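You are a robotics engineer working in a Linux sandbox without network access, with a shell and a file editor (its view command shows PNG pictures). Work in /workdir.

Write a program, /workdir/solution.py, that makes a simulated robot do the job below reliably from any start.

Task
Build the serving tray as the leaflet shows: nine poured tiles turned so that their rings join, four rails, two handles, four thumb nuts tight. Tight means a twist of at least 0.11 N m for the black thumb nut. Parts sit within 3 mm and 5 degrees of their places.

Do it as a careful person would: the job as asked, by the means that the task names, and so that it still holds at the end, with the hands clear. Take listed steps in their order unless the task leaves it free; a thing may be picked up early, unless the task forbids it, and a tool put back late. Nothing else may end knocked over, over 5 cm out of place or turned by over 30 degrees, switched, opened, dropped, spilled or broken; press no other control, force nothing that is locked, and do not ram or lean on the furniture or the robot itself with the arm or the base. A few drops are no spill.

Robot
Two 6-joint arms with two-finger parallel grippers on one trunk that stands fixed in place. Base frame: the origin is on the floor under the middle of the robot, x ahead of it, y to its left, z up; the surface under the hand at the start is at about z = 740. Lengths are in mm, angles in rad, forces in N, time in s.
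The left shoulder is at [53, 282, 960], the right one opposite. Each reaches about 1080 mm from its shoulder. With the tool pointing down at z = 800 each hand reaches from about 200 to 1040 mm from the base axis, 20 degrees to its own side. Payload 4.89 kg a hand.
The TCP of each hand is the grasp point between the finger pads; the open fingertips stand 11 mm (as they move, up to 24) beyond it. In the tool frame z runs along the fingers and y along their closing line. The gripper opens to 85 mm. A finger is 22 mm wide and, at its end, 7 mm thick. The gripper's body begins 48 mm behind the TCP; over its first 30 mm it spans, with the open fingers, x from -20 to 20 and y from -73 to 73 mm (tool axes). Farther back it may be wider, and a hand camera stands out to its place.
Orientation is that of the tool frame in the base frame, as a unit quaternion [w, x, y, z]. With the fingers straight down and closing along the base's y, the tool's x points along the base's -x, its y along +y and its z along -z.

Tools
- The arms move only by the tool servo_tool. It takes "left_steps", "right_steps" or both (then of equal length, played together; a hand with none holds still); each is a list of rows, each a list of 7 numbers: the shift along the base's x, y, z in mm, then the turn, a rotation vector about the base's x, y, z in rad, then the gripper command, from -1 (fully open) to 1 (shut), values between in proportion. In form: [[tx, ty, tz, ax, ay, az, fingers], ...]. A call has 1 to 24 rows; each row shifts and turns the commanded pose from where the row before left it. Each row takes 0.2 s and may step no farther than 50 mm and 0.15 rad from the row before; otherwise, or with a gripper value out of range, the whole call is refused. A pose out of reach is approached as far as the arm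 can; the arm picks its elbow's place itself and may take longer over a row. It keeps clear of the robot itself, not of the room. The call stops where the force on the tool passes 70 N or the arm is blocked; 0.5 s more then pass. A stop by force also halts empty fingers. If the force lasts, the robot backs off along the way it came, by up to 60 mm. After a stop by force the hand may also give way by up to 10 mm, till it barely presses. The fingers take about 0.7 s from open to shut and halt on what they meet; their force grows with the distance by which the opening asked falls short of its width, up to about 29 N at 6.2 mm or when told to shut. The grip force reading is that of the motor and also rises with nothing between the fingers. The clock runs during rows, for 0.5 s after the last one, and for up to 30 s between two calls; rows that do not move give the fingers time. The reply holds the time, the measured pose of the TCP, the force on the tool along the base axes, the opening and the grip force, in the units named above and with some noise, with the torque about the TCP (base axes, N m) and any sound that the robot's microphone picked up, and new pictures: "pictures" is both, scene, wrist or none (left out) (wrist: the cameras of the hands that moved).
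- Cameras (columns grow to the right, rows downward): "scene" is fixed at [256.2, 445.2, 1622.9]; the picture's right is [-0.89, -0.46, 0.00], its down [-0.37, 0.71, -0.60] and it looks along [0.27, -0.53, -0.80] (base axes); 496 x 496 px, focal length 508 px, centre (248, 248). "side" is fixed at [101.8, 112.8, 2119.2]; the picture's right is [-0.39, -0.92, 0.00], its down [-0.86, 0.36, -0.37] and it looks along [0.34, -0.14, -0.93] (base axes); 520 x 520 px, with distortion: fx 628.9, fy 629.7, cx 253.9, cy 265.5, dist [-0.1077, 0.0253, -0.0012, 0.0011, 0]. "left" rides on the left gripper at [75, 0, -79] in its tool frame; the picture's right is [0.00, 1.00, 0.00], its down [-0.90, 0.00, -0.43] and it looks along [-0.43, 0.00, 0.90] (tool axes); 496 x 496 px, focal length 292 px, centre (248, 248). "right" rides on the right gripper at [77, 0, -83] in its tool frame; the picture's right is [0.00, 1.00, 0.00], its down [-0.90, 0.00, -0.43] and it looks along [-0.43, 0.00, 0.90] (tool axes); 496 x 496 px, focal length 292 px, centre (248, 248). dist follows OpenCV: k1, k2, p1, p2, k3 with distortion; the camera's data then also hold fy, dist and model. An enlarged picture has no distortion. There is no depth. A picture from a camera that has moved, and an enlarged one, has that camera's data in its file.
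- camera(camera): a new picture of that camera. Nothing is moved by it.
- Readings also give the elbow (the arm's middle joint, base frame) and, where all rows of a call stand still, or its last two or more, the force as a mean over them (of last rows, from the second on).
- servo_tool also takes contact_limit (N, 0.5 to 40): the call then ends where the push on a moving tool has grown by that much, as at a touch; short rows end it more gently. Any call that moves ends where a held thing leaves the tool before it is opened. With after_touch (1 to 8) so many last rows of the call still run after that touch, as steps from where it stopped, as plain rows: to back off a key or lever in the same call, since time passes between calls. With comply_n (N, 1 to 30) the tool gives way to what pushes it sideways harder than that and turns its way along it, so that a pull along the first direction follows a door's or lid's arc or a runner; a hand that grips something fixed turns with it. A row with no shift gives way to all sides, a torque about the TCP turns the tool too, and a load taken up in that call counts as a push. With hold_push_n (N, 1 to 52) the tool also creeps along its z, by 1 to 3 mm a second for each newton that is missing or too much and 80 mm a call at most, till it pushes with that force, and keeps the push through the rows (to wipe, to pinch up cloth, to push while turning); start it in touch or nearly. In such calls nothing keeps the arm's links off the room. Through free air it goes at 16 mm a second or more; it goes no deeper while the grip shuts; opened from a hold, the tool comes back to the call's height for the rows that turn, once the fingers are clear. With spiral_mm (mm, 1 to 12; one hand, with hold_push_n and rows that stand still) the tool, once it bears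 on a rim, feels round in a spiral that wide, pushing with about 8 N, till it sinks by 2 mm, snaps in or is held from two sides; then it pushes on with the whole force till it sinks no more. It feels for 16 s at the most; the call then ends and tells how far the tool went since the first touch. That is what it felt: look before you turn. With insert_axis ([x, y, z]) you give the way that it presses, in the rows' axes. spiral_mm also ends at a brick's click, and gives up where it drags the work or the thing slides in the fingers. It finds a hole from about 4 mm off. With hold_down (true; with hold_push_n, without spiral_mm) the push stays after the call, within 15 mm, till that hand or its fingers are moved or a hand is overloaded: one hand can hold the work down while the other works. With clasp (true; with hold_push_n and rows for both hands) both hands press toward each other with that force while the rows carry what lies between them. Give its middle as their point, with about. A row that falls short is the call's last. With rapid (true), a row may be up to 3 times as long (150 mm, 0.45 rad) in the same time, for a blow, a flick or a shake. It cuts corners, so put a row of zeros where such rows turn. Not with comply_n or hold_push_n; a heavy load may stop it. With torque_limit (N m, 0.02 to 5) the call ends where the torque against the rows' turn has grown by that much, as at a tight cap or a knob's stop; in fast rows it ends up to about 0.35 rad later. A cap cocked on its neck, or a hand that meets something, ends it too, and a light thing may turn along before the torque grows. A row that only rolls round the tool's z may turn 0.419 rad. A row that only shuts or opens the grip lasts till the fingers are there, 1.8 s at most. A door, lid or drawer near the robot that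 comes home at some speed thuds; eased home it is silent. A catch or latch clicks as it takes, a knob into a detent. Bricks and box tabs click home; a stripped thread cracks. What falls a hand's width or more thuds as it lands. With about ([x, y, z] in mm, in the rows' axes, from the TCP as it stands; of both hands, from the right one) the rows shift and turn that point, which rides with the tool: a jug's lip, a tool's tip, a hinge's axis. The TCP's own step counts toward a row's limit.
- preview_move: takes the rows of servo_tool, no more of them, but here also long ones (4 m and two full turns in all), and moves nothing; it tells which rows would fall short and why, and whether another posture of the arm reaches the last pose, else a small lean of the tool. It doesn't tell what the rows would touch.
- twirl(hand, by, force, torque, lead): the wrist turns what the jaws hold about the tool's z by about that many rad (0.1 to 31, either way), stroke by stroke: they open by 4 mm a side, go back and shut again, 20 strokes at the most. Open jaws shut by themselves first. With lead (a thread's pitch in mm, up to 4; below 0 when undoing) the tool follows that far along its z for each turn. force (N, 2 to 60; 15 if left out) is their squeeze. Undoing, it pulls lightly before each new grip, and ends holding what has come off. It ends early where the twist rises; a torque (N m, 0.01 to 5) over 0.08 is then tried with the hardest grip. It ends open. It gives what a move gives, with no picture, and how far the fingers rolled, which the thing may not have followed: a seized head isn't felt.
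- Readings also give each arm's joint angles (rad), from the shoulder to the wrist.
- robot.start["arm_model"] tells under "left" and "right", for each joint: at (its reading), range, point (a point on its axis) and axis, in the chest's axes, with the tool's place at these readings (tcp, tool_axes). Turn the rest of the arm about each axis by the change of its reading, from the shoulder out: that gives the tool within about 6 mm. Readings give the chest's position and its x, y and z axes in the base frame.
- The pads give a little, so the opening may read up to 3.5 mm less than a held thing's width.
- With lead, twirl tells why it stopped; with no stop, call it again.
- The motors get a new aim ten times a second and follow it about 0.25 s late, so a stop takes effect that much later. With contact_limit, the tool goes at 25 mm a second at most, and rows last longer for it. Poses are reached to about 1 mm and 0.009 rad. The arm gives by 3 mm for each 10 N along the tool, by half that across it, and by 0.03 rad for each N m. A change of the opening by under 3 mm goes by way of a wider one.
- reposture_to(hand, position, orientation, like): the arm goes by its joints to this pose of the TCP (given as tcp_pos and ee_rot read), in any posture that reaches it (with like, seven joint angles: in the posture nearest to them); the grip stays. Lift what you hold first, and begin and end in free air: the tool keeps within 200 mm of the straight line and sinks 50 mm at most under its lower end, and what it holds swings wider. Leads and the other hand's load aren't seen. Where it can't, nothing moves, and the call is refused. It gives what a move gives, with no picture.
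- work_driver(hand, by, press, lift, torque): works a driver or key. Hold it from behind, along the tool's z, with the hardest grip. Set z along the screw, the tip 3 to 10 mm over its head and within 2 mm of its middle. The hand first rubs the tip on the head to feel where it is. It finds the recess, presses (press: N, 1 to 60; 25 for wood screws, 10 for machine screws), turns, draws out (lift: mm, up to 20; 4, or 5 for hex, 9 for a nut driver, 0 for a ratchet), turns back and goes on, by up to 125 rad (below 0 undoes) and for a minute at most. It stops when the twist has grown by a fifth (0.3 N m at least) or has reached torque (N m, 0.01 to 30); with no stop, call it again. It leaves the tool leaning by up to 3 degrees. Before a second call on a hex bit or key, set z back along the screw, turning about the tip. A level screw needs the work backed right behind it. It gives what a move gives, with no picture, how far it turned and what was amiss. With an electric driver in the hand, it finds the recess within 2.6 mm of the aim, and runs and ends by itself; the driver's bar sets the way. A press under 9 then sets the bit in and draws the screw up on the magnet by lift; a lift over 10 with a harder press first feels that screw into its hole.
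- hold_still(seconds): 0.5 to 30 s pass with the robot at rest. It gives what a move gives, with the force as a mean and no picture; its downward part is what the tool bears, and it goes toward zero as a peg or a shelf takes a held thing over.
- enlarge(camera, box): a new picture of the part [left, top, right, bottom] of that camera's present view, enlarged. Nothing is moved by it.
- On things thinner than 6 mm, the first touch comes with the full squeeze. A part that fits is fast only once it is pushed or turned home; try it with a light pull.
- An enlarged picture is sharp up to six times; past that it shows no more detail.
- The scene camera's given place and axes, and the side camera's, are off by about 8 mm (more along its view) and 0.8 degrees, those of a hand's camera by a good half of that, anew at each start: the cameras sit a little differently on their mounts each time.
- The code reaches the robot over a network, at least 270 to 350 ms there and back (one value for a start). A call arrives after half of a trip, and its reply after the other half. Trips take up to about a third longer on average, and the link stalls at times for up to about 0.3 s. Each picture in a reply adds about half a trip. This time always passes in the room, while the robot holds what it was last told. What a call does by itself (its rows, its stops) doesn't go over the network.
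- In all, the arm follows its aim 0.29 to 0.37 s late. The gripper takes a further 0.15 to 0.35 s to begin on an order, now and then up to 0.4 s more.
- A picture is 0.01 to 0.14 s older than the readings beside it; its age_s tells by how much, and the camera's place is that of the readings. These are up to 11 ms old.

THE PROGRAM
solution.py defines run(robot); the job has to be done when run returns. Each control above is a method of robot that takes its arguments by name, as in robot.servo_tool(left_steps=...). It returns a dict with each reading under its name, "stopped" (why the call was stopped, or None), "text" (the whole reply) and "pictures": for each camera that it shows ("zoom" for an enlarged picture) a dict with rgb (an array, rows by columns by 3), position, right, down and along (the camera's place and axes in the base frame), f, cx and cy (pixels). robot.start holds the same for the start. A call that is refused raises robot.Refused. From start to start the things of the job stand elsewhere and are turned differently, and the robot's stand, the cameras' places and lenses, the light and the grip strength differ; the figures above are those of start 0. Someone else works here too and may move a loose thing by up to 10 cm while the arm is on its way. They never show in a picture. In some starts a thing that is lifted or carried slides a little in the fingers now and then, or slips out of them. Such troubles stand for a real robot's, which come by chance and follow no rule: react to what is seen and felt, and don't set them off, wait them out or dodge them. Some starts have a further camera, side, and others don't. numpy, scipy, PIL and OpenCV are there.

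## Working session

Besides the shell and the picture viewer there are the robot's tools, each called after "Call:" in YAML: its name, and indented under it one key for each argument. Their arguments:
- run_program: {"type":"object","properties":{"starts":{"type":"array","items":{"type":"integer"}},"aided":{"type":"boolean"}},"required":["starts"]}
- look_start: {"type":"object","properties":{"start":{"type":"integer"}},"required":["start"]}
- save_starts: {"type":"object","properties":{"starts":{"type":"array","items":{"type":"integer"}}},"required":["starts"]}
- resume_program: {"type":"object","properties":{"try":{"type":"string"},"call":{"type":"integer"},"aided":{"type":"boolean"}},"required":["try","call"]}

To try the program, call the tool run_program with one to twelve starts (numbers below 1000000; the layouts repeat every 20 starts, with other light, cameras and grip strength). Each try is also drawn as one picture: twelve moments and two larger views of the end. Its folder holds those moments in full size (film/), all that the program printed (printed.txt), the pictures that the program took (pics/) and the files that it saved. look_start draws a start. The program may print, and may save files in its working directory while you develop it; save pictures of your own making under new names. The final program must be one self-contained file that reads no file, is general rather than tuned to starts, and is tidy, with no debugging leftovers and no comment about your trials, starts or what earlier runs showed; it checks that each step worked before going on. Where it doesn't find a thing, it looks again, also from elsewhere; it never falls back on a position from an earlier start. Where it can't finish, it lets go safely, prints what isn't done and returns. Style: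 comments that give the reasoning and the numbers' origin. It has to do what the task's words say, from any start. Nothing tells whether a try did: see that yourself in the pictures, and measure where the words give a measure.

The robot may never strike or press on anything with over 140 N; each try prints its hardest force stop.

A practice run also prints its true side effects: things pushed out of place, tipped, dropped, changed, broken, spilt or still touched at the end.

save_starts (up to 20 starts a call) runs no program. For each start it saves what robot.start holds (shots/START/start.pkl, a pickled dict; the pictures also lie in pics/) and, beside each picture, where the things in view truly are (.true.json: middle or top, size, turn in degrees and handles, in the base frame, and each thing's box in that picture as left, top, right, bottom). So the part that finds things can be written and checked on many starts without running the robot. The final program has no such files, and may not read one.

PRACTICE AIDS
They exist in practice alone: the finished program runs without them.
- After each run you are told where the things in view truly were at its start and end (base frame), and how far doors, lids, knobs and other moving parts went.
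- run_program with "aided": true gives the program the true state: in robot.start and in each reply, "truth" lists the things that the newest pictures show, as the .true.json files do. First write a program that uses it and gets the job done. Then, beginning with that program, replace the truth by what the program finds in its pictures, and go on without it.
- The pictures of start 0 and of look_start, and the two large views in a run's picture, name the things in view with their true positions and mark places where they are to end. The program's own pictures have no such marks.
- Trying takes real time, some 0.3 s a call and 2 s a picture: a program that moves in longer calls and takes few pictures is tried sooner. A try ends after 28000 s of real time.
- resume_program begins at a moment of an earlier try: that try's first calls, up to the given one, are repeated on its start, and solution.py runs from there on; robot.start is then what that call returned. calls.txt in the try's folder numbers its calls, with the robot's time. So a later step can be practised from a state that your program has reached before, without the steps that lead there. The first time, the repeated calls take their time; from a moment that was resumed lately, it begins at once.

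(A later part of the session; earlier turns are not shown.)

```bash
cd /workdir && cat src/b_parts.py
```

```text
# ---------------------------------------------------------------- the parts

PITCH = 53.0
STUD = 91.0
BOARD = 12.0
STUD_TIP = 32.0
RIB_OUTLINE = np.array([[1.0, 0.0], [1.0, 1.8], [0.3, 3.4]])

COLOURS = {"table": (120, 120, 120), "white": (155, 165, 185), "gold": (145, 120, 40), "teal": (20, 100, 115),
           "blue": (30, 50, 145), "navy": (22, 28, 65), "walnut": (108, 88, 83), "brass": (135, 102, 28),
           "black": (26, 28, 33)}
RINGS = ((8, "white"), (29, "gold"), (36.3, "white"), (58.5, "teal"), (65.5, "white"), (76, "teal"),
         (87.3, "blue"), (93.5, "white"), (999, "navy"))


class Kind:
    """A sort of part. Its origin is the middle of its underside, and x runs along it."""

    def __init__(self, name, half, height, turns, tips, opening, colour=None, cell=None, end_height=None):
        self.name, self.half, self.height = name, np.array(half, float), height
        self.turns, self.tips, self.opening = turns, tips, opening
        self.colour, self.cell = colour, cell
        self.end_height = height if end_height is None else end_height
        self.long = half[0] > half[1]
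        self.bevel = 0.38 if cell else 0.15 if colour == "walnut" else 0.0
        # A rail's top is no darker than the shadow round it, so it is told by its hue.
        self.weights = np.float32([1, 1, 0.15 if colour == "walnut" else 1])

    def covers(self, points, margin=0.0):
        if self is NUT:
            return np.hypot(points[..., 0], points[..., 1]) <= self.half[0] + margin
        return (np.abs(points[..., :2]) <= self.half + margin).all(-1)

    def top(self, points):
        return np.where(np.abs(points[..., 0]) > 2 * STUD - 101, self.end_height, self.height)

    def paint(self, points):
        """The tones seen from above at the points, with bare table all round."""
        if self.cell is None:
            rgb = np.array(COLOURS[self.colour])
        else:
            radius = np.linalg.norm(points[..., :2] + PITCH * np.array(self.cell), axis=-1)
            ring = np.searchsorted([r for r, _ in RINGS], radius)
            rgb = np.array([COLOURS[name] for _, name in RINGS])[ring]
        return tone(np.where(self.covers(points)[..., None], rgb, COLOURS["table"]))

    @functools.cache
    def pattern(self, step, margin=6.0):
        """A raster of points on and around the part, and their tones as a camera would blur them."""
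        points = plane_points(np.eye(4), *(self.half + margin), step)
        shifts = plane_points(np.eye(4), 1.8, 1.8, 0.6).reshape(-1, 3)
        tones = np.mean([self.paint(points + shift) for shift in shifts], 0) * self.weights
        points[..., 2] = self.top(points)
        return points, tones

    @functools.cache
    def rim(self):
        """Points on the edges of the upper face, and the directions that lead out of it there."""
        around = np.linspace(0, 2 * np.pi, 16 if self.long else 32, endpoint=False)
        circle = np.stack([np.cos(around), np.sin(around), 0 * around], 1)
        if self is NUT:
            points, normals = np.r_[11.4 * circle, 4.35 * circle], np.r_[circle, circle]
        else:
            marks = []
            for axis in (0, 1):
                span = self.half[1 - axis] - (7.5 if self is HANDLE else 2.5)
                for along in np.linspace(-span, span, max(int(span / 2), 5)):
                    for sign in (-1, 1):
                        normal = sign * np.eye(3)[axis]
                        marks.append((normal * (self.half[axis] - self.bevel) + along * np.eye(3)[1 - axis], normal))
            if self.long:
                marks += [(3.5 * d + [sign * STUD, 0, 0], -d) for sign in (-1, 1) for d in circle]
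            points, normals = map(np.array, zip(*marks))
        return points + np.outer(self.top(points), UP), normals


MIDDLE = Kind("middle tile", (25, 25), 10, 4, 4.0, 62, cell=(0, 0))
EDGE = Kind("edge tile", (25, 25), 10, 1, 4.0, 62, cell=(1, 0))
CORNER = Kind("corner tile", (25, 25), 10, 1, 6.0, 62, cell=(1, 1))
LOW_RAIL = Kind("lower rail", (101, 10), 18, 2, 11.0, 30, "walnut", end_height=9)
HIGH_RAIL = Kind("upper rail", (101, 10), 18, 2, 11.0, 30, "walnut")
HANDLE = Kind("handle", (101, 10), 3, 2, 24.0, 26, "brass")
NUT = Kind("thumb nut", (12, 12), 11, 1, 3.0, 34, "black")
KINDS = (MIDDLE, EDGE, CORNER, LOW_RAIL, HIGH_RAIL, HANDLE, NUT)


def likeness(view, kind, T, margin=6.0):
    """Correlation (1 at best) between the picture and a part lying at T, and the picture's contrast."""
    points, tones = kind.pattern(1.5, margin)
    seen = view.sample(apply(T, points), view.tones) * kind.weights
    # Where a flank of the part faces the camera, the rim beyond it shows that flank, not the table.
    eye = apply(inverse(T), view.eye)
    foot = points + (eye - points) * (points[..., 2:] / (points[..., 2:] - eye[2]))
    known = np.isfinite(seen[..., 0])
    if known.mean() < 0.9:
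        return 0.0, 0.0
    known &= kind.covers(points) | ~kind.covers(foot)
    seen, tones = seen[known] - seen[known].mean(0), tones[known] - tones[known].mean(0)
    product = (seen * tones).sum()
    return product / np.sqrt((seen ** 2).sum() * (tones ** 2).sum() + 1e-9), product / (tones ** 2).sum()


def climb(view, kind, T, first=3.0, last=0.5):
    """Slides and turns T to where the likeness is best."""
    moves = np.eye(6)[[0, 1] if kind is NUT else [0, 1, 5]] / [1, 1, 1, 1, 1, kind.half[0]]
    best, size = likeness(view, kind, T)[0], first
    while size >= last:
        trials = [nudged(T, move * size * sign) for move in moves for sign in (-1, 1)]
        scores = [likeness(view, kind, trial)[0] for trial in trials]
        if max(scores) > best:
            best, T = max(scores), trials[np.argmax(scores)]
        else:
            size /= 2
    return best, T


class Part:
    def __init__(self, kind, T, score):
        self.kind, self.T, self.score = kind, T, score

    def overlaps(self, other):
        """Whether the two cannot both be there: a middle point of one lies in the other."""
        return any(b.kind.covers(apply(inverse(b.T) @ a.T, np.outer([-0.5, 0, 0.5], [a.kind.half[0], 0, 0]))).any()
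                   for a, b in ((self, other), (other, self)))


def without_doubles(parts):
    kept = []
    for part in sorted(parts, key=lambda p: -p.score):
        if not any(part.overlaps(other) for other in kept):
            kept.append(part)
    return kept


def find_parts(view, centre, radius, kinds=KINDS):
    """The parts lying on the level of centre, within about that radius of it."""
    step, hits = 3.0, []
    blurred = cv2.GaussianBlur(view.tones, (0, 0), 1.0 * view.f / (view.eye[2] - centre[2]))
    for i, yaw in enumerate(np.radians(np.arange(0, 90, 3.75))):
        points = plane_points(pose(centre + 8 * UP, yaw), radius, radius, step)
        image = view.sample(points, blurred)
        image = np.where(np.isnan(image), np.nanmedian(image[::4, ::4], axis=(0, 1)), image)
        for kind in kinds:
            # Only long parts need the fine steps in heading; both sorts of rail look alike at this size.
            if (i % 3 and not kind.long) or (i and kind is NUT) or (kind is LOW_RAIL and HIGH_RAIL in kinds):
                continue
            for quarter in range(1 if kind is NUT else 4 // kind.turns):
                model = np.ascontiguousarray(np.rot90(kind.pattern(step)[1], quarter))
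                match = cv2.matchTemplate(image * kind.weights, model, cv2.TM_CCOEFF_NORMED)
                peaks = (match > 0.55) & (match == cv2.dilate(match, np.ones((7, 7), np.uint8)))
                for row, col in np.argwhere(peaks):
                    place = points[row + model.shape[0] // 2, col + model.shape[1] // 2] - 8 * UP
                    hits.append(Part(kind, pose(place, yaw + quarter * np.pi / 2), match[row, col]))
    parts = []
    for kind in kinds:
        for hit in without_doubles([h for h in hits if h.kind is kind and likeness(view, kind, h.T)[1] > 0.2]):
            for sort in (LOW_RAIL, HIGH_RAIL) if kind is HIGH_RAIL else (kind,):
                score, T = climb(view, sort, hit.T)
                if score > 0.6 and likeness(view, sort, T)[1] > 0.3:
                    parts.append(Part(sort, T, score))
    return without_doubles(parts)


def edge_profiles(view, T, rim, across):
    """How clear an edge there is, from 0 to 1, along a short line across each rim point."""
    points, normals = rim
    lines = points[:, None] + normals[:, None] * across[:, None]
    sideways = np.cross(UP, normals)[:, None, None] * np.linspace(-0.4, 0.4, 5)[:, None]
    colour = np.log(view.sample(apply(T, lines[:, :, None] + sideways)).mean(2) + 20)
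    pixel = np.linalg.norm(view.eye - T[:3, 3]) / view.f
    width = max(1.5, 0.6 * pixel / (across[1] - across[0]))
    step = gaussian_filter1d(colour, width, axis=1, order=1, mode="nearest") * 2.5 * width
    # Shadows change only the lightness, so that counts for less than the colour.
    size = np.nan_to_num(np.linalg.norm(step - 0.6 * step.mean(-1, keepdims=True), axis=-1))
    return size / (0.5 * size + 0.5 * size.max(1, keepdims=True) + 0.05)


def fit_rim(views, T, rim, spread, reach=3.0, pivot=None):
    """Moves T so that the rim lies on edges. `spread` is how far it may be off along and about the pivot's axes.

    Returns the pose and the share of the rim points in view that have an edge right there.
    """
    points, normals = rim
    pivot = T if pivot is None else pivot
    relative, x, chance = inverse(pivot) @ T, np.zeros(6), np.random.default_rng(0)
    scatter = np.eye(6)
    for span in (reach, np.sqrt(reach), 1.0):
        across = np.linspace(-1.3 * span, 1.3 * span, 27 + 2 * int(3 * span))
        here, *near = [nudged(pivot, (x + dx) * spread) @ relative for dx in [np.zeros(6), *0.01 * np.eye(6)]]
        profiles, slopes = [], []
        for view in views:
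            seen = np.isfinite(view.sample(apply(here, points))[:, 0])
            profiles.append(edge_profiles(view, here, rim, across)[seen])
            moved = [view.on_plane(view.project(apply(other, points)), here, points[:, 2]) for other in near]
            slopes.append(100 * ((np.array(moved) - points) * normals).sum(-1)[:, seen])
        profiles, slopes = np.vstack(profiles), np.hstack(slopes)
        if len(profiles) < 12:
            return T, 0.0

        def clarity(steps):
            column = (steps @ slopes - across[0]) / (across[1] - across[0])
            return map_coordinates(profiles, [np.indices(column.shape)[1], column], order=1)

        # Random trials are drawn ever closer round the best ones; single edges would mislead a local search.
        step = np.zeros(6)
        for count in (3000,) + (500,) * 6:
            trials = chance.multivariate_normal(step, scatter, count)
            best = trials[np.argsort(0.005 * ((x + trials) ** 2).sum(1) - clarity(trials).mean(1))[:30]]
            step, scatter = best.mean(0), 1.5 * np.cov(best.T)
        x = x + step
        scatter = np.linalg.inv(np.eye(6) + slopes @ slopes.T / len(profiles) / (0.2 * span) ** 2)
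    return nudged(pivot, x * spread) @ relative, (clarity(step[None]) > 0.4).mean()


# ---------------------------------------------------------------- the base

def find_grid(view, centre, radius):
    """Coarse pose of the base, with a score: the best match of its 3 x 3 grid among thin dark lines."""
    step, best = 2.0, (0.0, None)
    points = plane_points(pose(centre), radius, radius, step)
    light = np.nan_to_num(view.sample(points, cv2.GaussianBlur(view.rgb.max(-1), (0, 0), 0.7)))
    closed = cv2.morphologyEx(light, cv2.MORPH_CLOSE, np.ones((5, 5), np.uint8))
    lines = cv2.GaussianBlur(np.minimum((closed - light) / (closed + 10), 0.4), (0, 0), 1.2)
    for yaw in np.radians(np.arange(-45, 45, 2.5)):
        local = np.abs(plane_points(pose(yaw=-yaw), 112, 112, step)[..., :2])
        off = np.abs(wrap(local - PITCH / 2, PITCH)).min(-1)
        model = (np.exp(-off ** 2 / 18) * (local.max(-1) < 1.5 * PITCH + 3)).astype(np.float32)
        _, score, _, (col, row) = cv2.minMaxLoc(cv2.matchTemplate(lines, model, cv2.TM_CCOEFF_NORMED))
        if score > best[0]:
            best = score, pose(points[row + len(model) // 2, col + len(model) // 2], yaw)
    return best


def rib_marks(view, base, reach, filled=()):
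    """Both edges of the bare ribs where they show near their expected places: (axis, offset, pixels)."""
    across = np.arange(-reach, reach + 0.01, 0.1)
    marks = []
    for axis, line, cell in np.ndindex(2, 4, 3):
        if any((c[axis] in (line - 2, line - 1)) and c[1 - axis] == cell - 1 for c in filled):
            continue
        offset = (line - 1.5) * PITCH
        for along in (cell - 1 + np.linspace(-0.3, 0.3, 4)) * PITCH:
            local = np.zeros((len(across), 5, 3))
            local[..., axis], local[..., 1 - axis] = offset + across[:, None], along + np.linspace(-2, 2, 5)
            red = view.sample(apply(base, local))[..., 0].mean(1)
            if np.isnan(red).any():
                continue
            first = last = np.argmin(gaussian_filter1d(red, 5))
            dark, wood = red[first], min(red[:5].mean(), red[-5:].mean())
            if wood < 1.6 * dark + 10:
                continue
            level = (dark + wood) / 2
            while first > 0 and red[first] < level:
                first -= 1
            while last < len(red) - 1 and red[last] < level:
                last += 1
            edges = np.zeros((2, 3))
            edges[:, 1 - axis] = along
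            edges[0, axis] = offset + across[first] + 0.1 * (red[first] - level) / (red[first] - red[first + 1])
            edges[1, axis] = offset + across[last] - 0.1 * (red[last] - level) / (red[last] - red[last - 1])
            if edges[1, axis] - edges[0, axis] < 5:
                marks.append((axis, offset, *view.project(apply(base, edges)).ravel()))
    return np.array(marks).reshape(-1, 6)


def rib_errors(view, base, marks):
    """How far (mm) the ribs' middles are seen from where that base pose puts them."""
    axis, n = marks[:, 0].astype(int), np.arange(len(marks))
    eye = apply(inverse(base), view.eye)
    error = 0
    for sign, pixels in ((-1, marks[:, 2:4]), (1, marks[:, 4:6])):
        seen = view.on_plane(pixels, base)[n, axis]
        slope = (seen - eye[axis]) / eye[2]
        # On the far side of a rib the outline is its top, not its foot.
        outline = (RIB_OUTLINE[:, 0] + sign * slope[:, None] * RIB_OUTLINE[:, 1]).max(1)
        error = error + (seen - marks[:, 1] - sign * outline) / 2
    return error


def fit_ribs(views, base, reaches, filled=(), height=False, mount=None):
    """Refines the base's pose on its ribs; if asked, also its height and the camera's mount.

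    Returns the pose, the mount, and the least number of marks that agree in any view and direction.
    """
    x = np.r_[base[:3, 3], yaw_of(base), np.zeros(6) if mount is None else mount]
    free = np.array([True, True, height, True] + [mount is not None] * 6)
    scale = np.array([1, 1, 1, 0.01, 1, 1, 1, 0.01, 0.01, 0.01])

    def errors(values):
        x[free] = values
        if mount is not None:
            for view in views:
                view.set_mount(x[4:])
        return [rib_errors(view, pose(x[:3], x[3]), m) for view, m in zip(views, marks)]

    for reach in reaches:
        marks = [rib_marks(view, pose(x[:3], x[3]), reach, filled) for view in views]
        start = x[free]
        # A weak pull toward the start keeps a fit on few marks from wandering.
        fit = least_squares(lambda v: np.concatenate(errors(v) + [(v - start) / scale[free] / 100]), start,
                            loss="soft_l1", f_scale=0.15, x_scale=scale[free])
        final = errors(fit.x)
    good = min((np.abs(e[m[:, 0] == axis]) < 0.45).sum() for e, m in zip(final, marks) for axis in (0, 1))
    return pose(x[:3], x[3]), x[4:], good
```

```bash
cd /workdir && cat src/c_table.py src/dev.py src/x5.py my/mk.sh my/lg.py my/show.py
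```

```text
# ---------------------------------------------------------------- what stands in the way

class Table:
    """A map of the table: where it is bare, the leaflets and the wall behind, and other people's things."""

    STEP = 3.0
    CLUTTER = 60.0
    WALL = 195.0
    LEAN = np.radians(30)
    BOARD_TOP = 270.0

    def __init__(self, z):
        self.z = z
        self.points = plane_points(pose([660, 0, z]), 510, 690, self.STEP)
        self.x, self.y = self.points[:, 0, 0], self.points[0, :, 1]
        self.seen, self.bare, self.paper = (np.zeros(self.points.shape[:2], bool) for _ in range(3))
        self.foot, self.boards = None, np.zeros(len(self.y), bool)
        self.clutter = np.full(self.seen.shape, 999.0, np.float32)

    def add(self, view, table_tone):
        tones = view.sample(self.points, cv2.GaussianBlur(view.tones, (0, 0), 1.2)) - table_tone
        # Against the table, paper is about 0.15 bluer than red; the table itself varies by 0.05.
        cool = tones[..., 1] - tones[..., 0]
        glare = view.sample(self.points).max(-1) > 250
        self.seen |= np.isfinite(cool)
        self.bare |= (np.abs(cool) < 0.075) & (np.abs(tones[..., 0]) < 0.06) | glare & (np.abs(cool) < 0.14)
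        self.paper |= (cool > 0.09) & (cool < 0.3) & (tones[..., 2] > -0.3)

    def find_foot(self):
        """Finds the line on which the leaflets stand: behind it much more of the table's width is paper."""
        width = (self.paper & ~self.bare).sum(1) * self.STEP
        rise = np.convolve(width, np.r_[np.ones(4), -np.ones(4)] / 4, "same")
        if rise.max() > 120:
            self.foot = self.x[np.argmax(rise)] - self.STEP
        return self.foot is not None

    def finish(self, outlines):
        """Works out the obstacles. What lies within the outlines (pose, half sizes) belongs to the job."""
        ours = np.zeros_like(self.seen)
        for T, half in outlines:
            ours |= (np.abs(apply(inverse(T), self.points)[..., :2]) < np.add(half, 10)).all(-1)
        taken = self.seen & ~self.bare & ~ours
        front = (self.x > self.foot - 450) & (self.x < self.foot - 10)
        self.left = self.y[(self.bare[front].sum(0) * self.STEP > 150).nonzero()[0].max()]
        self.front = self.x[(self.bare.sum(1) * self.STEP > 300).nonzero()[0].min()]
        back = (self.x > self.foot + 15) & (self.x < self.foot + 160)
        boards = (taken[back].sum(0) > self.bare[back].sum(0)) & (self.y < self.left)
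        self.boards = cv2.morphologyEx(boards.astype(np.uint8), cv2.MORPH_OPEN, np.ones((9, 1))).ravel() > 0
        taken &= ((self.x > self.front + 10) & (self.x < self.foot - 10))[:, None]
        taken &= (self.y < self.left - 10)
        taken = cv2.morphologyEx(taken.astype(np.uint8), cv2.MORPH_OPEN, np.ones((5, 5)))
        taken[:, self.y > self.left + 70] = 1
        self.clutter = cv2.distanceTransform(1 - taken, cv2.DIST_L2, 5) * self.STEP - self.STEP

    def cell(self, points):
        return [(points[..., 0] - self.x[0]) / self.STEP, (points[..., 1] - self.y[0]) / self.STEP]

    def beside_boards(self, y):
        return np.abs(np.subtract.outer(y, self.y[self.boards])).min(-1, initial=999) - self.STEP

    def gap_to_tall(self, points):
        """Least distance from the points to the leaflets, taken as solid wedges, and to the wall."""
        depth, height = points[:, 0] - self.foot, points[:, 2] - self.z
        to_board = np.maximum.reduce([height * np.sin(self.LEAN) - depth * np.cos(self.LEAN),
                                      height - self.BOARD_TOP, self.beside_boards(points[:, 1])])
        return min(to_board.min(), self.WALL - depth.max())

    def gap_to_clutter(self, points):
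        beside = map_coordinates(self.clutter, self.cell(points), order=1, mode="nearest")
        return np.maximum(beside, points[:, 2] - self.z - self.CLUTTER).min()

    def holds(self, point):
        """Whether a part could lie there, so that it is not a printed one or a thing on the next table."""
        x, y = point[:2]
        on_board = x > self.foot and self.beside_boards(y) < 0
        return self.front < x < self.foot + self.WALL and y < self.left and not on_board

import pickle, time, traceback
np.set_printoptions(precision=2, suppress=True, linewidth=200)
class Recorder:
    def __init__(s, robot, verbose=False):
        s._r=robot; s.start=robot.start; s.Refused=robot.Refused; s.log=[('start',{},robot.start)]; s.verbose=verbose
    def __getattr__(s, name):
        f=getattr(s._r,name)
        def call(**kw):
            r=f(**kw); s.log.append((name,kw,r)); return r
        return call
    def save(s):
        out=[]
        for n,kw,r in s.log:
            r=dict(r); r['pictures']={k:dict(v,rgb=cv2.imencode('.jpg',v['rgb'],[cv2.IMWRITE_JPEG_QUALITY,97,cv2.IMWRITE_JPEG_SAMPLING_FACTOR,cv2.IMWRITE_JPEG_SAMPLING_FACTOR_444])[1]) for k,v in r.get('pictures',{}).items()}
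            out.append((n,kw,r))
        pickle.dump((out,NOTES),open('log.pkl','wb'))
NOTES=[]
def run(robot):
    rec=Recorder(robot)
    try: experiment(rec)
    except Exception: print(traceback.format_exc())
    finally: rec.save()

REC=[None]
def note(tag,arm,kind,*data): NOTES.append((tag,arm.name,len(REC[0].log)-1,kind.name if kind else None,arm.T.copy(),arm.mount.copy(),*data))
def say(*w): print(f'[{len(REC[0].log)-1}]',*w)
def experiment(robot):
    REC[0]=robot
    job=Job(robot)
    job.prepare()
    NOTES.append(('prepared',None,len(robot.log)-1,None,job.base,job.left.mount,job.right.mount,[(p.kind.name,p.T,p.score) for p in job.loose]))
    job.build()
cd /workdir; cat src/[a-f]_*.py > my/sol.py; cat my/sol.py src/dev.py src/${1:-x5}.py > solution.py; python3 -c "import ast;ast.parse(open('solution.py').read())"
import pickle, cv2, numpy as np, sys, glob
sys.path.insert(0,'/workdir/my')
from montage import montage
np.set_printoptions(precision=2, suppress=True, linewidth=200)
def loadlog(run):
    log,notes=pickle.load(open(f'/workdir/runs/{run}/log.pkl','rb'))
    return log,notes
def pic(log,i,name=None):
    ps=log[i][2]['pictures']; p=ps[name] if name else list(ps.values())[0]
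    return dict(p,rgb=cv2.imdecode(p['rgb'],1))
def bgr(a): return np.ascontiguousarray(np.clip(np.nan_to_num(a),0,255).astype(np.uint8)[:,:,::-1])
def ortho(view,T,hx,hy,step,grid=5,gain=1.3,label=''):
    from a_core import plane_points
    im=bgr(view.sample(plane_points(T,hx,hy,step))*gain)
    n0=round(hx/step); n1=round(hy/step); ov=im.copy()
    if grid:
        for k in np.arange(-int(hx/grid),int(hx/grid)+1)*grid:
            r=int(round(n0+k/step)); cv2.line(ov,(0,r),(im.shape[1],r),(255,255,0),1); cv2.putText(im,f'{k:g}',(2,r-2),0,.35,(255,255,0),1)
        for k in np.arange(-int(hy/grid),int(hy/grid)+1)*grid:
            c=int(round(n1+k/step)); cv2.line(ov,(c,0),(c,im.shape[0]),(255,255,0),1); cv2.putText(im,f'{k:g}',(c+2,im.shape[0]-3),0,.35,(255,255,0),1)
        im=cv2.addWeighted(im,.75,ov,.25,0)
    cv2.putText(im,label,(30,14),0,.45,(0,255,255),1)
    return im
def grid(ims,out,cols):
    h=max(i.shape[0] for i in ims); w=max(i.shape[1] for i in ims)
    ims=[cv2.copyMakeBorder(i,0,h-i.shape[0],0,w-i.shape[1],0) for i in ims]
    while len(ims)%cols: ims.append(np.zeros_like(ims[0]))
    cv2.imwrite(out,np.vstack([np.hstack(ims[i:i+cols]) for i in range(0,len(ims),cols)]))
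sys.path.insert(0,'/workdir/src')
def plot(series,h=150,w=1500,lim=None,label='',marks=()):
    im=np.full((h,w,3),255,np.uint8); series=[np.asarray(s,float) for s in series]
    lo,hi=lim or (min(s.min() for s in series),max(s.max() for s in series))
    Y=lambda v:(h-8-(np.asarray(v)-lo)/(hi-lo+1e-9)*(h-16)).astype(int); n=len(series[0]); X=(50+np.arange(n)*(w-60)/max(n-1,1)).astype(int)
    for v in np.linspace(lo,hi,5): cv2.line(im,(50,int(Y(v))),(w,int(Y(v))),(220,220,220),1); cv2.putText(im,f'{v:.3g}',(2,int(Y(v))+3),0,.35,(0,0,0),1)
    for i,t in marks: cv2.line(im,(X[i],0),(X[i],h),(200,200,0),1); cv2.putText(im,t,(X[i]+2,h-2),0,.4,(0,0,0),1)
    for s,c in zip(series,[(0,0,255),(0,150,0),(255,0,0),(0,0,0)]):
        p=np.stack([X,Y(s)],1).astype(np.int32); cv2.polylines(im,[p],False,c,1)
        for q in p: cv2.circle(im,tuple(map(int,q)),2,c,-1)
    cv2.putText(im,label,(60,12),0,.45,(0,0,0),1); return im
def tri(obs):
    A=np.zeros((3,3)); b=np.zeros(3)
    for v,uv in obs:
        r=v.rays(np.array(uv,float)); r/=np.linalg.norm(r); M=np.eye(3)-np.outer(r,r); A+=M; b+=M@v.eye
    return np.linalg.solve(A,b)
def survey(r):
    from a_core import View
    log,notes=loadlog(('008' if r<30 else '009')+f'_start{r}'); N=notes[-1]
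    return [View(pic(log,n[2]),N[n[1]]) for n in notes[:-1] if n[0]=='survey'],N
import sys; sys.path.insert(0,'/workdir/my')
import sol; sys.modules['a_core']=sol
from sol import *
from lg import *
KIND={k.name:k for k in KINDS}
def draw(im,view,pts,c):
    for u,v in view.project(pts): 
        if abs(u)<5000 and abs(v)<5000: cv2.circle(im,(int(u*8-4),int(v*8-4)),8,c,-1,cv2.LINE_AA,3)
def show(run,tags,out,kinds=None,cols=4,size=400,sel=None,gain=1.3):
    log,notes=loadlog(run); ims=[]
    ns=[n for n in notes if n[0] in tags and (kinds is None or any(k in (n[3] or '') for k in kinds))]
    if sel is not None: ns=ns[sel]
    for n in ns:
        v=View(pic(log,n[2]),n[5]); im=bgr(v.rgb*gain)
        if n[3] and len(n)>7 and n[0]!='stud':
            r=KIND[n[3]].rim()[0]
            draw(im,v,apply(n[6],r),(0,0,255)); draw(im,v,apply(n[7],r),(0,255,0))
        im=cv2.resize(im,(size,size),interpolation=cv2.INTER_AREA)
        cv2.putText(im,f'{n[2]} {n[0]} {n[3]}',(4,14),0,.45,(0,255,255),1); ims.append(im)
    grid(ims,out,cols)
if __name__=='__main__':
    a=sys.argv
    show(a[1],a[2].split(','),'/workdir/my/o.png',a[3].split(',') if len(a)>3 and a[3]!='-' else None,int(a[4]) if len(a)>4 else 4,int(a[5]) if len(a)>5 else 400,eval('np.s_['+a[6]+']') if len(a)>6 else None)
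```

```bash
cd /workdir && cat src/d_job.py
```

```text
# ---------------------------------------------------------------- the job

QUARTER = np.pi / 2
AROUND = [pose(yaw=i * QUARTER) for i in range(4)]

# The leaflet's steps 2 to 8: each part and its place, seen from the middle of the base's upper face.
STEPS = ([(MIDDLE, pose())]
         + [(EDGE, R @ pose([PITCH, 0, 0])) for R in AROUND]
         + [(CORNER, R @ pose([PITCH, PITCH, 0])) for R in AROUND]
         + [(LOW_RAIL, pose([s * STUD, 0, 0], QUARTER)) for s in (1, -1)]
         + [(HIGH_RAIL, pose([0, s * STUD, 0])) for s in (-1, 1)]
         + [(HANDLE, pose([0, s * STUD, 18])) for s in (-1, 1)]
         + [(NUT, R @ pose([STUD, STUD, 22])) for R in AROUND])

ON_TABLE = np.array([3, 3, 0.01, 1e-4, 1e-4, 0.05])


def say(*words):
    print(*words)


def held_width(kind):
    return 10 if kind is HANDLE else 2 * kind.half[1]


def grasp_of(kind, angle):
    """The tool's pose in the part's axes, with the fingertips at their height once they have shut."""
    return pose([0, 0, kind.tips + tip_length(held_width(kind))], angle, DOWN)


def box_gap(points, T, half, height):
    """Distance of each point from a box that stands on T."""
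    local = apply(inverse(T), points)
    beside = np.linalg.norm(np.maximum(np.abs(local[:, :2]) - half, 0), axis=1)
    return np.maximum(beside, local[:, 2] - height)


class Job:
    def __init__(self, robot):
        self.robot = robot
        self.left, self.right = Arm(robot, "left"), Arm(robot, "right")
        self.arms = (self.right, self.left)
        self.base = self.table = self.active = None
        self.loose, self.done = [], []

    # ---- moving about

    def park(self, arm):
        arm.set_opening(85)
        self.travel(arm, pose([420, arm.side * 470, 960], axes=DOWN))

    def use(self, arm):
        """Only one arm is over the work at a time."""
        if self.active not in (None, arm):
            self.park(self.active)
        self.active = arm

    def gap_to_tall(self, T, opening=85):
        return self.table.gap_to_tall(apply(T, hand_points(opening)))

    def travel(self, arm, goal, level=None):
        """Goes up to the level, across and down, round the front of the leaflets if they are in the way."""
        if level is None:
            level = (740 if self.table is None else self.table.z) + 120
        ends = [at_height(T, max(T[2, 3], level)) for T in (arm.aim, goal)]
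        path = ends
        if self.table is not None and self.table.foot is not None:
            opening = max(arm.width, 42.5 * (1 - arm.fingers))
            needed = min(15, *(self.gap_to_tall(T, opening) - 1 for T in ends))
            if any(self.gap_to_tall(self.between(*ends, t), opening) < needed for t in np.linspace(0, 1, 25)):
                front = [pose([min(0, self.table.foot - 120 - T[0, 3]), 0, 0]) @ T for T in ends]
                path = [ends[0], *front, ends[1]]
        arm.go(*path, goal)

    @staticmethod
    def between(a, b, t):
        spin = yaw_of(b) - yaw_of(a)
        lean = rotvec(turn(-UP * spin) @ b[:3, :3] @ a[:3, :3].T)
        return pose(a[:3, 3] + t * (b[:3, 3] - a[:3, 3]), t * spin, turn(t * lean) @ a[:3, :3])

    # ---- getting to know the place

    def find_base(self, arm):
        for x, y in ((620, 0), (520, -100), (680, 100)):
            centre = np.array([x, y, 740 + BOARD])
            self.travel(arm, arm.facing(centre, 380, pitch=0.1))
            score, base = find_grid(arm.look_around(), centre, 330)
            if score > 0.45:
                return base
        raise Trouble("the base is not to be found")

    def calibrate(self, arm):
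        """Finds how the camera really sits on the hand, from six views of the base's grid."""
        self.use(arm)
        for _ in range(3):
            base, views = self.find_base(arm) if self.base is None else self.base, []
            for yaw, pitch, roll, distance, column in ((0, 0, 0, 260, -0.42), (-60, 25, 0, 230, 0), (0, 5, 20, 240, 0),
                                                       (0, 0, 0, 260, 0.42), (60, -15, 0, 250, 0), (30, 25, -15, 220, 0)):
                angles = np.radians([yaw * arm.side, pitch, roll * arm.side])
                self.travel(arm, arm.facing(base[:3, 3], distance, *angles, column=column * arm.side), 0)
                views.append(arm.look(corners(base, 88, 88)))
                if len(views) == 1:
                    base = fit_ribs(views, base, (18, 8, 4), height=True)[0]
            base, mount, good = fit_ribs(views, base, (16, 8, 4, 4), height=True, mount=arm.mount)
            if good >= 15:
                self.base, arm.mount = base, mount
                say("calibrated", arm.name, base[:3, 3], np.degrees(yaw_of(base)), mount, good)
                return
            self.base = None
        raise Trouble(f"the {arm.name} camera could not be calibrated")

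    def survey(self, arm, shift=0.0):
        """Maps this arm's half of the table from 390 mm above it, front to back."""
        self.use(arm)
        arm.set_opening(85)
        y = self.base[1, 3] + (230 if arm.side > 0 else -290) + shift * arm.side
        found, table_tone = [], None
        for x in (310 + shift, 425 + shift, 540 + shift, 660, None):
            if x is None:
                if not self.table.find_foot():
                    break
                x = self.table.foot - 25
            self.travel(arm, arm.over(np.array([x, y, self.table.z]), 390))
            view = arm.look_around()
            if table_tone is None:
                front = plane_points(pose([self.base[0, 3] - 150, self.base[1, 3], self.table.z]), 100, 200, 4)
                table_tone = np.nanmedian(view.sample(front, view.tones), axis=(0, 1))
            self.table.add(view, table_tone)
            found += find_parts(view, np.array([x + 80, y, self.table.z]), 330)
        return found

    def take_stock(self, found):
        self.loose = [p for p in without_doubles(found) if p.score > 0.7
                      and box_gap(p.T[None, :3, 3], self.base, 101, 99)[0] > 0]
        self.table.finish([(self.base, (101, 101))] + [(p.T, p.kind.half) for p in self.loose])
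        self.loose = [p for p in self.loose if self.table.holds(p.T[:3, 3])]
        say("stock", {k.name: [round(float(p.score), 2) for p in self.loose if p.kind is k] for k in KINDS},
            self.table.foot, self.table.left, self.table.front)

    def prepare(self):
        self.park(self.right)
        found = []
        for arm in (self.left, self.right):
            self.calibrate(arm)
            self.table = self.table or Table(self.base[2, 3] - BOARD)
            found += self.survey(arm)
        self.take_stock(found)

    # ---- the base

    def filled(self):
        return [tuple(np.round(slot[:2, 3] / PITCH).astype(int)) for kind, slot in self.done if kind.cell]

    def tile_rims(self):
        rims = [(apply(slot, kind.rim()[0]), kind.rim()[1] @ slot[:3, :3].T) for kind, slot in self.done if kind.cell]
        return [np.concatenate(both) for both in zip(*rims)]

    def look_at_base(self, arm):
        self.travel(arm, self.viewpoint(arm, self.base[:3, 3], 230))
        view = arm.look(corners(self.base, 105, 105, 10))
        if len(self.filled()) < 9:
            base, _, good = fit_ribs([view], self.base, (5, 4), self.filled())
        else:
            base, good = fit_rim([view], self.base, self.tile_rims(), ON_TABLE, (1.4, 1.0, 0.6))
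            good = good.mean()
        say("  base moved", (inverse(self.base) @ base)[:3, 3], np.degrees(yaw_of(base) - yaw_of(self.base)).round(2), good)
        self.base = base
        return view

    def viewpoint(self, arm, point, distance):
        for pitch in (0.15, 0, -0.15, -0.3, -0.45):
            T = arm.facing(point, distance, pitch=pitch)
            if arm.reaches(T) and self.gap_to_tall(T) > 15:
                return T
        raise Trouble(f"the {arm.name} camera cannot get a view of {point.round()}")

    # ---- planning

    def obstacles(self, but=None):
        """Boxes (pose, half sizes, height) for the loose parts and for the tray as far as it is built."""
        boxes = [(self.base, (101, 101), 0)] + [(self.base @ R @ pose([STUD, STUD, 0]), (3, 3), STUD_TIP) for R in AROUND]
        for kind, T in [(p.kind, p.T) for p in self.loose if p is not but] + [(k, self.base @ s) for k, s in self.done]:
            boxes.append((T, kind.half, kind.height))
            if kind is HANDLE:
                boxes.append((T, (50, 5), 38))
        return boxes

    def room(self, T, opening, but=None):
        """Room (mm) around the hand at that pose. The tall things are given 6 mm more."""
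        points = apply(T, hand_points(opening))
        return min(self.table.gap_to_tall(points) - 6, self.table.gap_to_clutter(points),
                   *(box_gap(points, *box).min() for box in self.obstacles(but)))

    def grasps(self, arm, part):
        """The feasible ways to take the part: (cost, angle of the tool against the part)."""
        kind = part.kind
        count = 12 if kind is NUT else 2 if kind.long else 4
        for angle in np.arange(count) * 2 * np.pi / count:
            T = part.T @ grasp_of(kind, angle)
            if arm.reaches(T) and arm.reaches(raised(T, 70)):
                room = self.room(T, kind.opening, part)
                if room > 1.0:
                    yield 30 / min(room, 15) + abs(yaw_of(T)), angle

    def ways_in(self, arm, kind, slot, angle):
        """The part's poses in its place that the arm can bring about with that grasp: (cost, slot)."""
        if kind is EDGE and abs(wrap(angle, np.pi)) > 0.1:
            return
        count = 12 if kind is NUT else kind.turns
        for spin in np.arange(count) * 2 * np.pi / count:
            T = self.base @ slot @ pose(yaw=spin) @ grasp_of(kind, angle)
            if arm.reaches(T) and arm.reaches(raised(T, 50)) and self.gap_to_tall(T, kind.opening) > 8:
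                yield abs(yaw_of(T)), slot @ pose(yaw=spin)

    def plan(self, kind, slots):
        """The best (arm, part, grasp angle, slot, slot as turned) for any loose part of that kind and free slot."""
        plans = []
        for arm in self.arms:
            for part in (p for p in self.loose if p.kind is kind):
                for cost, angle in self.grasps(arm, part):
                    for slot in slots:
                        for more, turned in self.ways_in(arm, kind, slot, angle):
                            way = np.linalg.norm((self.base @ slot - part.T)[:2, 3]) / 300
                            plans.append((cost + more + way + (arm is not self.active), arm, part, angle, slot, turned))
        return min(plans, key=lambda p: p[0])[1:] if plans else None

    # ---- taking and placing

    def pick(self, arm, part, angle):
        """Takes the part and lifts it. Returns its pose in the tool's axes."""
        kind, grasp = part.kind, grasp_of(part.kind, angle)
        arm.set_opening(kind.opening)
        hover = 16 + (38 if kind is HANDLE else kind.height) - kind.tips
        self.travel(arm, raised(part.T @ grasp, hover))
        view = arm.look(corners(part.T, *(kind.half + 8), kind.height))
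        T, good = fit_rim([view], part.T, kind.rim(), ON_TABLE, (4, 2, 1))
        say("  found", kind.name, (inverse(part.T) @ T)[:3, 3], good.mean().round(2), np.round(likeness(view, kind, T), 2))
        note("hover", arm, kind, part.T, T)
        part.T = T
        arm.go(raised(T @ grasp, hover - 8), rest=0)
        if not arm.move(T @ grasp, step=5, contact_limit=5):
            raise Trouble("the fingers met something on the way down")
        say("  at grasp", (inverse(T @ grasp) @ arm.T)[:3, 3])
        arm.grip(0)
        say("  width", arm.width, arm.force, arm.moment)
        self.loose.remove(part)
        held = inverse(arm.T) @ T
        held[1, 3] = 0
        held[:3, :3] = inverse(grasp)[:3, :3] if kind is not NUT else held[:3, :3]
        self.in_hand(arm, kind, held)
        return held

    def in_hand(self, arm, kind, held):
        T = arm.T @ held
        points = corners(T, *(kind.half + 6), kind.height)
        view = arm.look(points)
        pivot = arm.T @ pose([0, 0, tip_length(held_width(kind)) - 3])
        fit, good = fit_rim([view], T, kind.rim(), np.array([3, 0.5, 2, 0.01, 0.05, 0.01]), (3, 1.5, 0.8), pivot)
        d = inverse(pivot) @ fit @ inverse(T) @ pivot
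        say("  in hand", d[:3, 3], np.degrees(rotvec(d[:3, :3])), good.mean().round(2), arm.width)
        note("held", arm, kind, T, fit)
        return inverse(arm.T) @ fit

    def carry(self, arm, kind, held, goal):
        """Carries the part to that pose, 12 mm above whatever it passes over."""
        below = -apply(at_height(arm.T, 0) @ held, [0, 0, 0])[2]
        top = self.table.z + BOARD + STUD_TIP + (30 if any(k is HANDLE for k, _ in self.done) else 0)
        self.travel(arm, goal @ inverse(held), top + 20 + below)

    def place(self, arm, kind, held, slot):
        target = self.base @ slot
        entry = 4.5 if kind.cell else STUD_TIP + 1.5 - slot[2, 3]
        entry += 7.0 if kind is CORNER else 0
        self.carry(arm, kind, held, raised(target, entry + 8))
        self.in_hand(arm, kind, held)
        keys = apply(held, [[-STUD, 0, 0], [STUD, 0, 0]] if kind.long else corners(np.eye(4), 20, 20))
        goal = target @ inverse(held)
        arm.go(raised(goal, entry), rest=2)
        off = arm.settle(raised(goal, entry), keys, 0.5)
        say("  settled", round(off, 2))
        if kind is NUT:
            return self.screw_on(arm, goal, entry)
        free = arm.move(raised(goal, -1.5), step=2, contact_limit=3)
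        say("  down", free, (inverse(goal) @ arm.T)[:3, 3] * [1, 1, -1], arm.force, arm.moment)
        arm.grip(held_width(kind) + 8)

    def screw_on(self, arm, goal, entry):
        free = arm.move(raised(goal, entry - 6), step=1, contact_limit=3)
        say("  down", free, (inverse(goal) @ arm.T)[:3, 3] * [1, 1, -1], arm.force, arm.moment)
        for i in range(5):
            reply = arm.read(self.robot.twirl(hand=arm.name, by=25, force=15, torque=0.18, lead=1.0))
            say("  twirl", (inverse(goal) @ arm.T)[:3, 3] * [1, 1, -1], np.degrees(yaw_of(arm.T)), arm.width, arm.stopped, "|", reply["text"].split("chest axes")[1][55:])
            arm.aim = arm.T
            arm.set_opening(arm.width)
            arm.look(corners(goal @ pose([0, 0, 20]), 25, 25))
            if arm.stopped or (inverse(goal) @ arm.T)[2, 3] > -0.7:
                break

    def build(self):
        todo = list(STEPS)
        while todo:
            kind = todo[0][0]
            plan = self.plan(kind, [slot for k, slot in todo if k is kind])
            if plan is None:
                raise Trouble(f"no way to bring a {kind.name} to its place")
            arm, part, angle, slot, turned = plan
            say(kind.name, arm.name, part.T[:3, 3], np.degrees(yaw_of(part.T) + angle).round(), "->", slot[:2, 3], np.degrees(yaw_of(self.base @ turned) + angle).round())
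            if arm is not self.active or not self.done:
                self.use(arm)
                self.look_at_base(arm)
            if not kind.cell:
                for s in ([0] if kind is NUT else [-STUD, STUD]):
                    tip = at_height(self.base @ slot @ pose([s, 0, 0]), self.base[2, 3] + STUD_TIP)
                    self.travel(arm, arm.over(tip[:3, 3], 165))
                    arm.look(corners(tip, 12, 12))
                    note("stud", arm, kind, tip, tip)
            held = self.pick(arm, part, angle)
            self.place(arm, kind, held, turned)
            todo = [(k, s) for k, s in todo if s is not slot]
            self.done.append((kind, slot))
            view = self.look_at_base(arm)
            T, good = fit_rim([view], self.base @ slot, kind.rim(), np.array([1.5, 1.5, 1.5, 0.03, 0.03, 0.03]), (1.4, 1, 0.6))
            d = inverse(self.base @ slot) @ T
            note("placed", arm, kind, self.base @ slot, T)
            say("  placed", d[:3, 3], np.degrees(rotvec(d[:3, :3])), good.mean().round(2), np.round(likeness(view, kind, T, 0.0), 2))
        self.park(self.active)
```

View /workdir/start0/pics/000_scene.png

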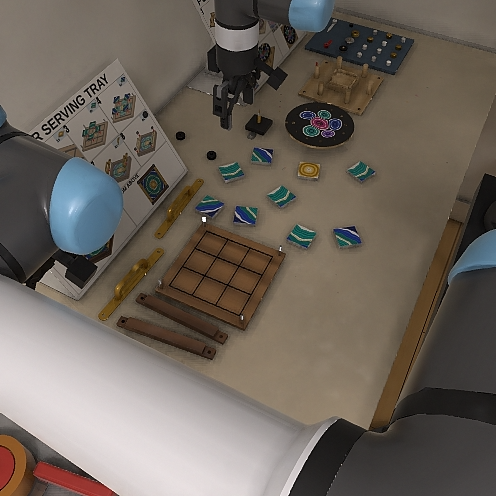

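```bash
cd /workdir && cat runs/011_start41/printed.txt | cut -c1-260 | tail -90; ls runs/011_start41 runs/011_start41/film
```

```text
[252]   base moved [-0.05 -0.13  0.  ] 0.04 0.7222222222222222
[252]   placed [ 0.12 -0.66 -0.61] [-0.57 -0.32 -0.45] 0.38 [0.11 0.48]
[252] upper rail left [528.72 396.42 740.18] 348.0 -> [  0. -91.] 3.0
[258]   found upper rail [ 1.2  -0.65 -0.  ] 0.83 [0.84 1.09]
[260]   at grasp [ 1.06  0.29 -0.22]
[261]   width 19.9 [-0.05  0.23  0.19] [ 0.01 -0.01  0.  ]
[262]   in hand [ 0.13 -0.42  0.61] [-0.07 -0.01  0.03] 0.79 19.9
[264]   in hand [ 0.33 -0.31  0.31] [-0.17 -0.13  0.06] 0.84 19.9
[265]   settled 0.44
[266]   down False [ 0.46  0.02 18.95] [ 0.4  0.2 -0.6] [0.   0.01 0.  ]
[269]   base moved [0.03 0.16 0.  ] -0.05 0.6868686868686869
[269]   placed [-0.72 -0.33 -0.24] [ 0.44 -0.25 -0.03] 0.29 [0.1  0.25]
[269] handle left [766.71 -42.15 740.18] 272.0 -> [  0. -91.] 3.0
[275]   found handle [ 1.71 -0.82 -0.  ] 0.83 [0.87 0.68]
[277]   at grasp [-0.18  0.02 -0.52]
[278]   width 10.2 [-0.02  0.02  0.05] [ 0.01  0.   -0.01]
[279]   in hand [-0.2   0.03  1.24] [0.   0.16 0.04] 0.78 10.2
[281]   in hand [-0.14 -0.36  0.38] [0.09 0.62 0.05] 0.81 9.9
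[285]   settled 0.44
[286]   down False [ 0.12  0.29 13.25] [ 0.7  0.  -0.4] [ 0.02 -0.04 -0.06]
[289]   base moved [-0.13 -0.07  0.  ] 0.02 0.7146464646464646
[289]   placed [ 1.17  0.45 -0.23] [ 0.87 -0.34  0.78] 0.38 [0.1  0.16]
[289] handle left [760.67 183.09 740.18] 89.0 -> [ 0. 91.] 3.0
[295]   found handle [ 0.23 -0.26 -0.  ] 0.85 [0.82 0.63]
[297]   at grasp [ 0.33  0.33 -1.12]
[298]   width 10.1 [-0.01 -0.18  0.21] [0.03 0.   0.03]
[299]   in hand [ 0.39 -0.06  0.92] [ 0.09 -0.37 -0.02] 0.79 10.1
[301]   in hand [-1.42 -0.07 -1.01] [0.02 1.26 0.14] 0.68 10.1
[306]   settled 0.25
[307]   down False [ 0.25  0.21 15.85] [-0.4  0.1  0.5] [ 0.01 -0.05 -0.05]
[310]   base moved [-0.09 -0.01  0.  ] 0.07 0.7626262626262627
[310]   placed [-0.2  -0.56 -0.25] [-1.87 -0.07 -0.65] 0.19 [0.03 0.08]
[310] thumb nut left [ 643.5  -148.67  740.18] 0.0 -> [ 91. -91.] 3.0
[314]   found thumb nut [ 0.17 -0.2   0.  ] 0.19 [0.86 1.2 ]
[316]   at grasp [ 0.37  0.38 -0.86]
[317]   width 24.4 [-0.08 -0.07  0.14] [ 0.01  0.01 -0.03]
[318]   in hand [ 2.48 -0.2  -5.03] [-0.01 -0.18  0.  ] 0.84 24.4
[320]   in hand [ 3.88 -0.61 -5.98] [-0.   -5.16  0.01] 0.81 24.4
[322]   settled 0.38
[323]   down False [-0.42  0.2   9.45] [-0.6  1.6  0.9] [-0.01  0.02 -0.03]
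[324]   twirl [-0.65  0.69  7.75] -178.05236595143074 36.5 None | ingers rolled: 15.708
strokes: 6
[326]   twirl [-1.05  0.77  5.65] -130.71711584038025 35.0 None | ingers rolled: 12.566
strokes: 6
[328]   twirl [-1.09  1.77  8.35] -6.873536063399911 0.0 the grip shut on nothing | ingers rolled: 1.955
strokes: 2
stopped: the grip shut on nothing
[331]   base moved [ 0.36 -0.55  0.  ] -0.16 0.7171717171717171
[331]   placed [ 0.85 -0.02  1.08] [1.47 0.02 0.01] 0.47 [0.68 0.85]
[331] thumb nut left [693.75 381.85 740.18] 0.0 -> [91. 91.] 3.0
[335]   found thumb nut [ 0.78 -0.05  0.  ] 0.22 [0.85 1.12]
[337]   at grasp [ 1.03 -0.6   0.54]
[338]   width 23.5 [-0.08 -0.13 -0.06] [ 0.   -0.03 -0.04]
[339]   in hand [ 2.45 -0.36 -4.48] [-0.05 -0.57  0.01] 0.91 23.5
[341]   in hand [ 3.42 -0.45 -5.11] [ 0.   -5.52  0.01] 0.75 23.5
[350]   settled 0.89
[351]   down False [-0.28  0.51 13.24] [ 0.5 -0.1  1.9] [-0.01 -0.01  0.02]
[352]   twirl [-1.    1.18  9.34] -158.32513782985387 36.6 None | ingers rolled: 15.359
strokes: 6
[354]   twirl [ 1.49  3.79 11.65] -49.27864786810073 0.2 the grip shut on nothing | ingers rolled: 2.217
strokes: 2
stopped: the grip shut on nothing
[357]   base moved [ 0.17 -0.23  0.  ] 0.11 0.44696969696969696
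[357]   placed [ 0.06 -0.32 -0.18] [ 0.   -0.13  0.  ] 0.19 [0.2  0.36]
[357] thumb nut left [865.75 376.6  740.18] 0.0 -> [-91.  91.] 3.0
[361]   found thumb nut [ 0.65 -0.21  0.  ] 0.28 [0.86 1.05]
[363]   at grasp [-0.3  -0.59  0.64]
[364]   width 22.9 [-0.01  0.04  0.17] [-0.01 -0.01  0.01]
[365]   in hand [ 2.67 -0.13 -4.45] [ 0.01 -0.5  -0.  ] 0.78 22.9
[367]   in hand [ 3.22 -0.46 -4.69] [ 0.07 -5.66 -0.  ] 0.72 22.9
[368]   settled 0.27
[369]   down False [ 0.3  -0.15 10.15] [ 0.3 -0.1  0.1] [ 0.04 -0.03  0.02]
[370]   twirl [-0.4  -0.08  7.45] 12.630512954099299 0.0 the grip shut on nothing | ingers rolled: 2.967
strokes: 2
stopped: the grip shut on nothing
[373]   base moved [ 0.16 -0.31  0.  ] -0.22 0.49747474747474746
[373]   placed [ 0.35 -0.28  0.14] [-0.09  0.06  0.  ] 0.16 [0. 0.]
[373] thumb nut left [678.75 -74.42 740.18] 300.0 -> [-91. -91.] 362.0
[377]   found thumb nut [-0.03 -0.09  0.  ] 0.31 [0.85 1.18]
[379]   at grasp [ 0.45  0.24 -0.26]
[380]   width 24.3 [ 0.07 -0.19  0.07] [ 0.   -0.02  0.03]
[381]   in hand [ 3.11 -0.42 -4.75] [-0.12 -0.52  0.  ] 0.84 24.3
[383]   in hand [ 4.61 -0.83 -5.65] [-0.01 -4.7   0.  ] 0.72 24.3
[384]   settled 0.24
[385]   down False [-1.25  0.01 10.05] [ 0.3 -0.4  0.4] [ 0.01  0.01 -0.01]
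[386]   twirl [-0.65  0.02  7.45] -7.3395309629196 0.2 the grip shut on nothing | ingers rolled: 3.316
strokes: 2
stopped: the grip shut on nothing
[389]   base moved [ 0.18 -0.2   0.  ] 0.14 0.51010101010101
[389]   placed [ 0.38 -0.08  0.1 ] [0.09 0.13 0.  ] 0.16 [0. 0.]
runs/011_start41:
calls.txt
film
film.png
log.pkl
pics
printed.txt
solution.py

runs/011_start41/film:
00_0s.png
01_48s.png
02_75s.png
03_122s.png
04_178s.png
05_227s.png
06_317s.png
07_397s.png
08_552s.png
09_836s.png
10_972s.png
11_1118s.png
```

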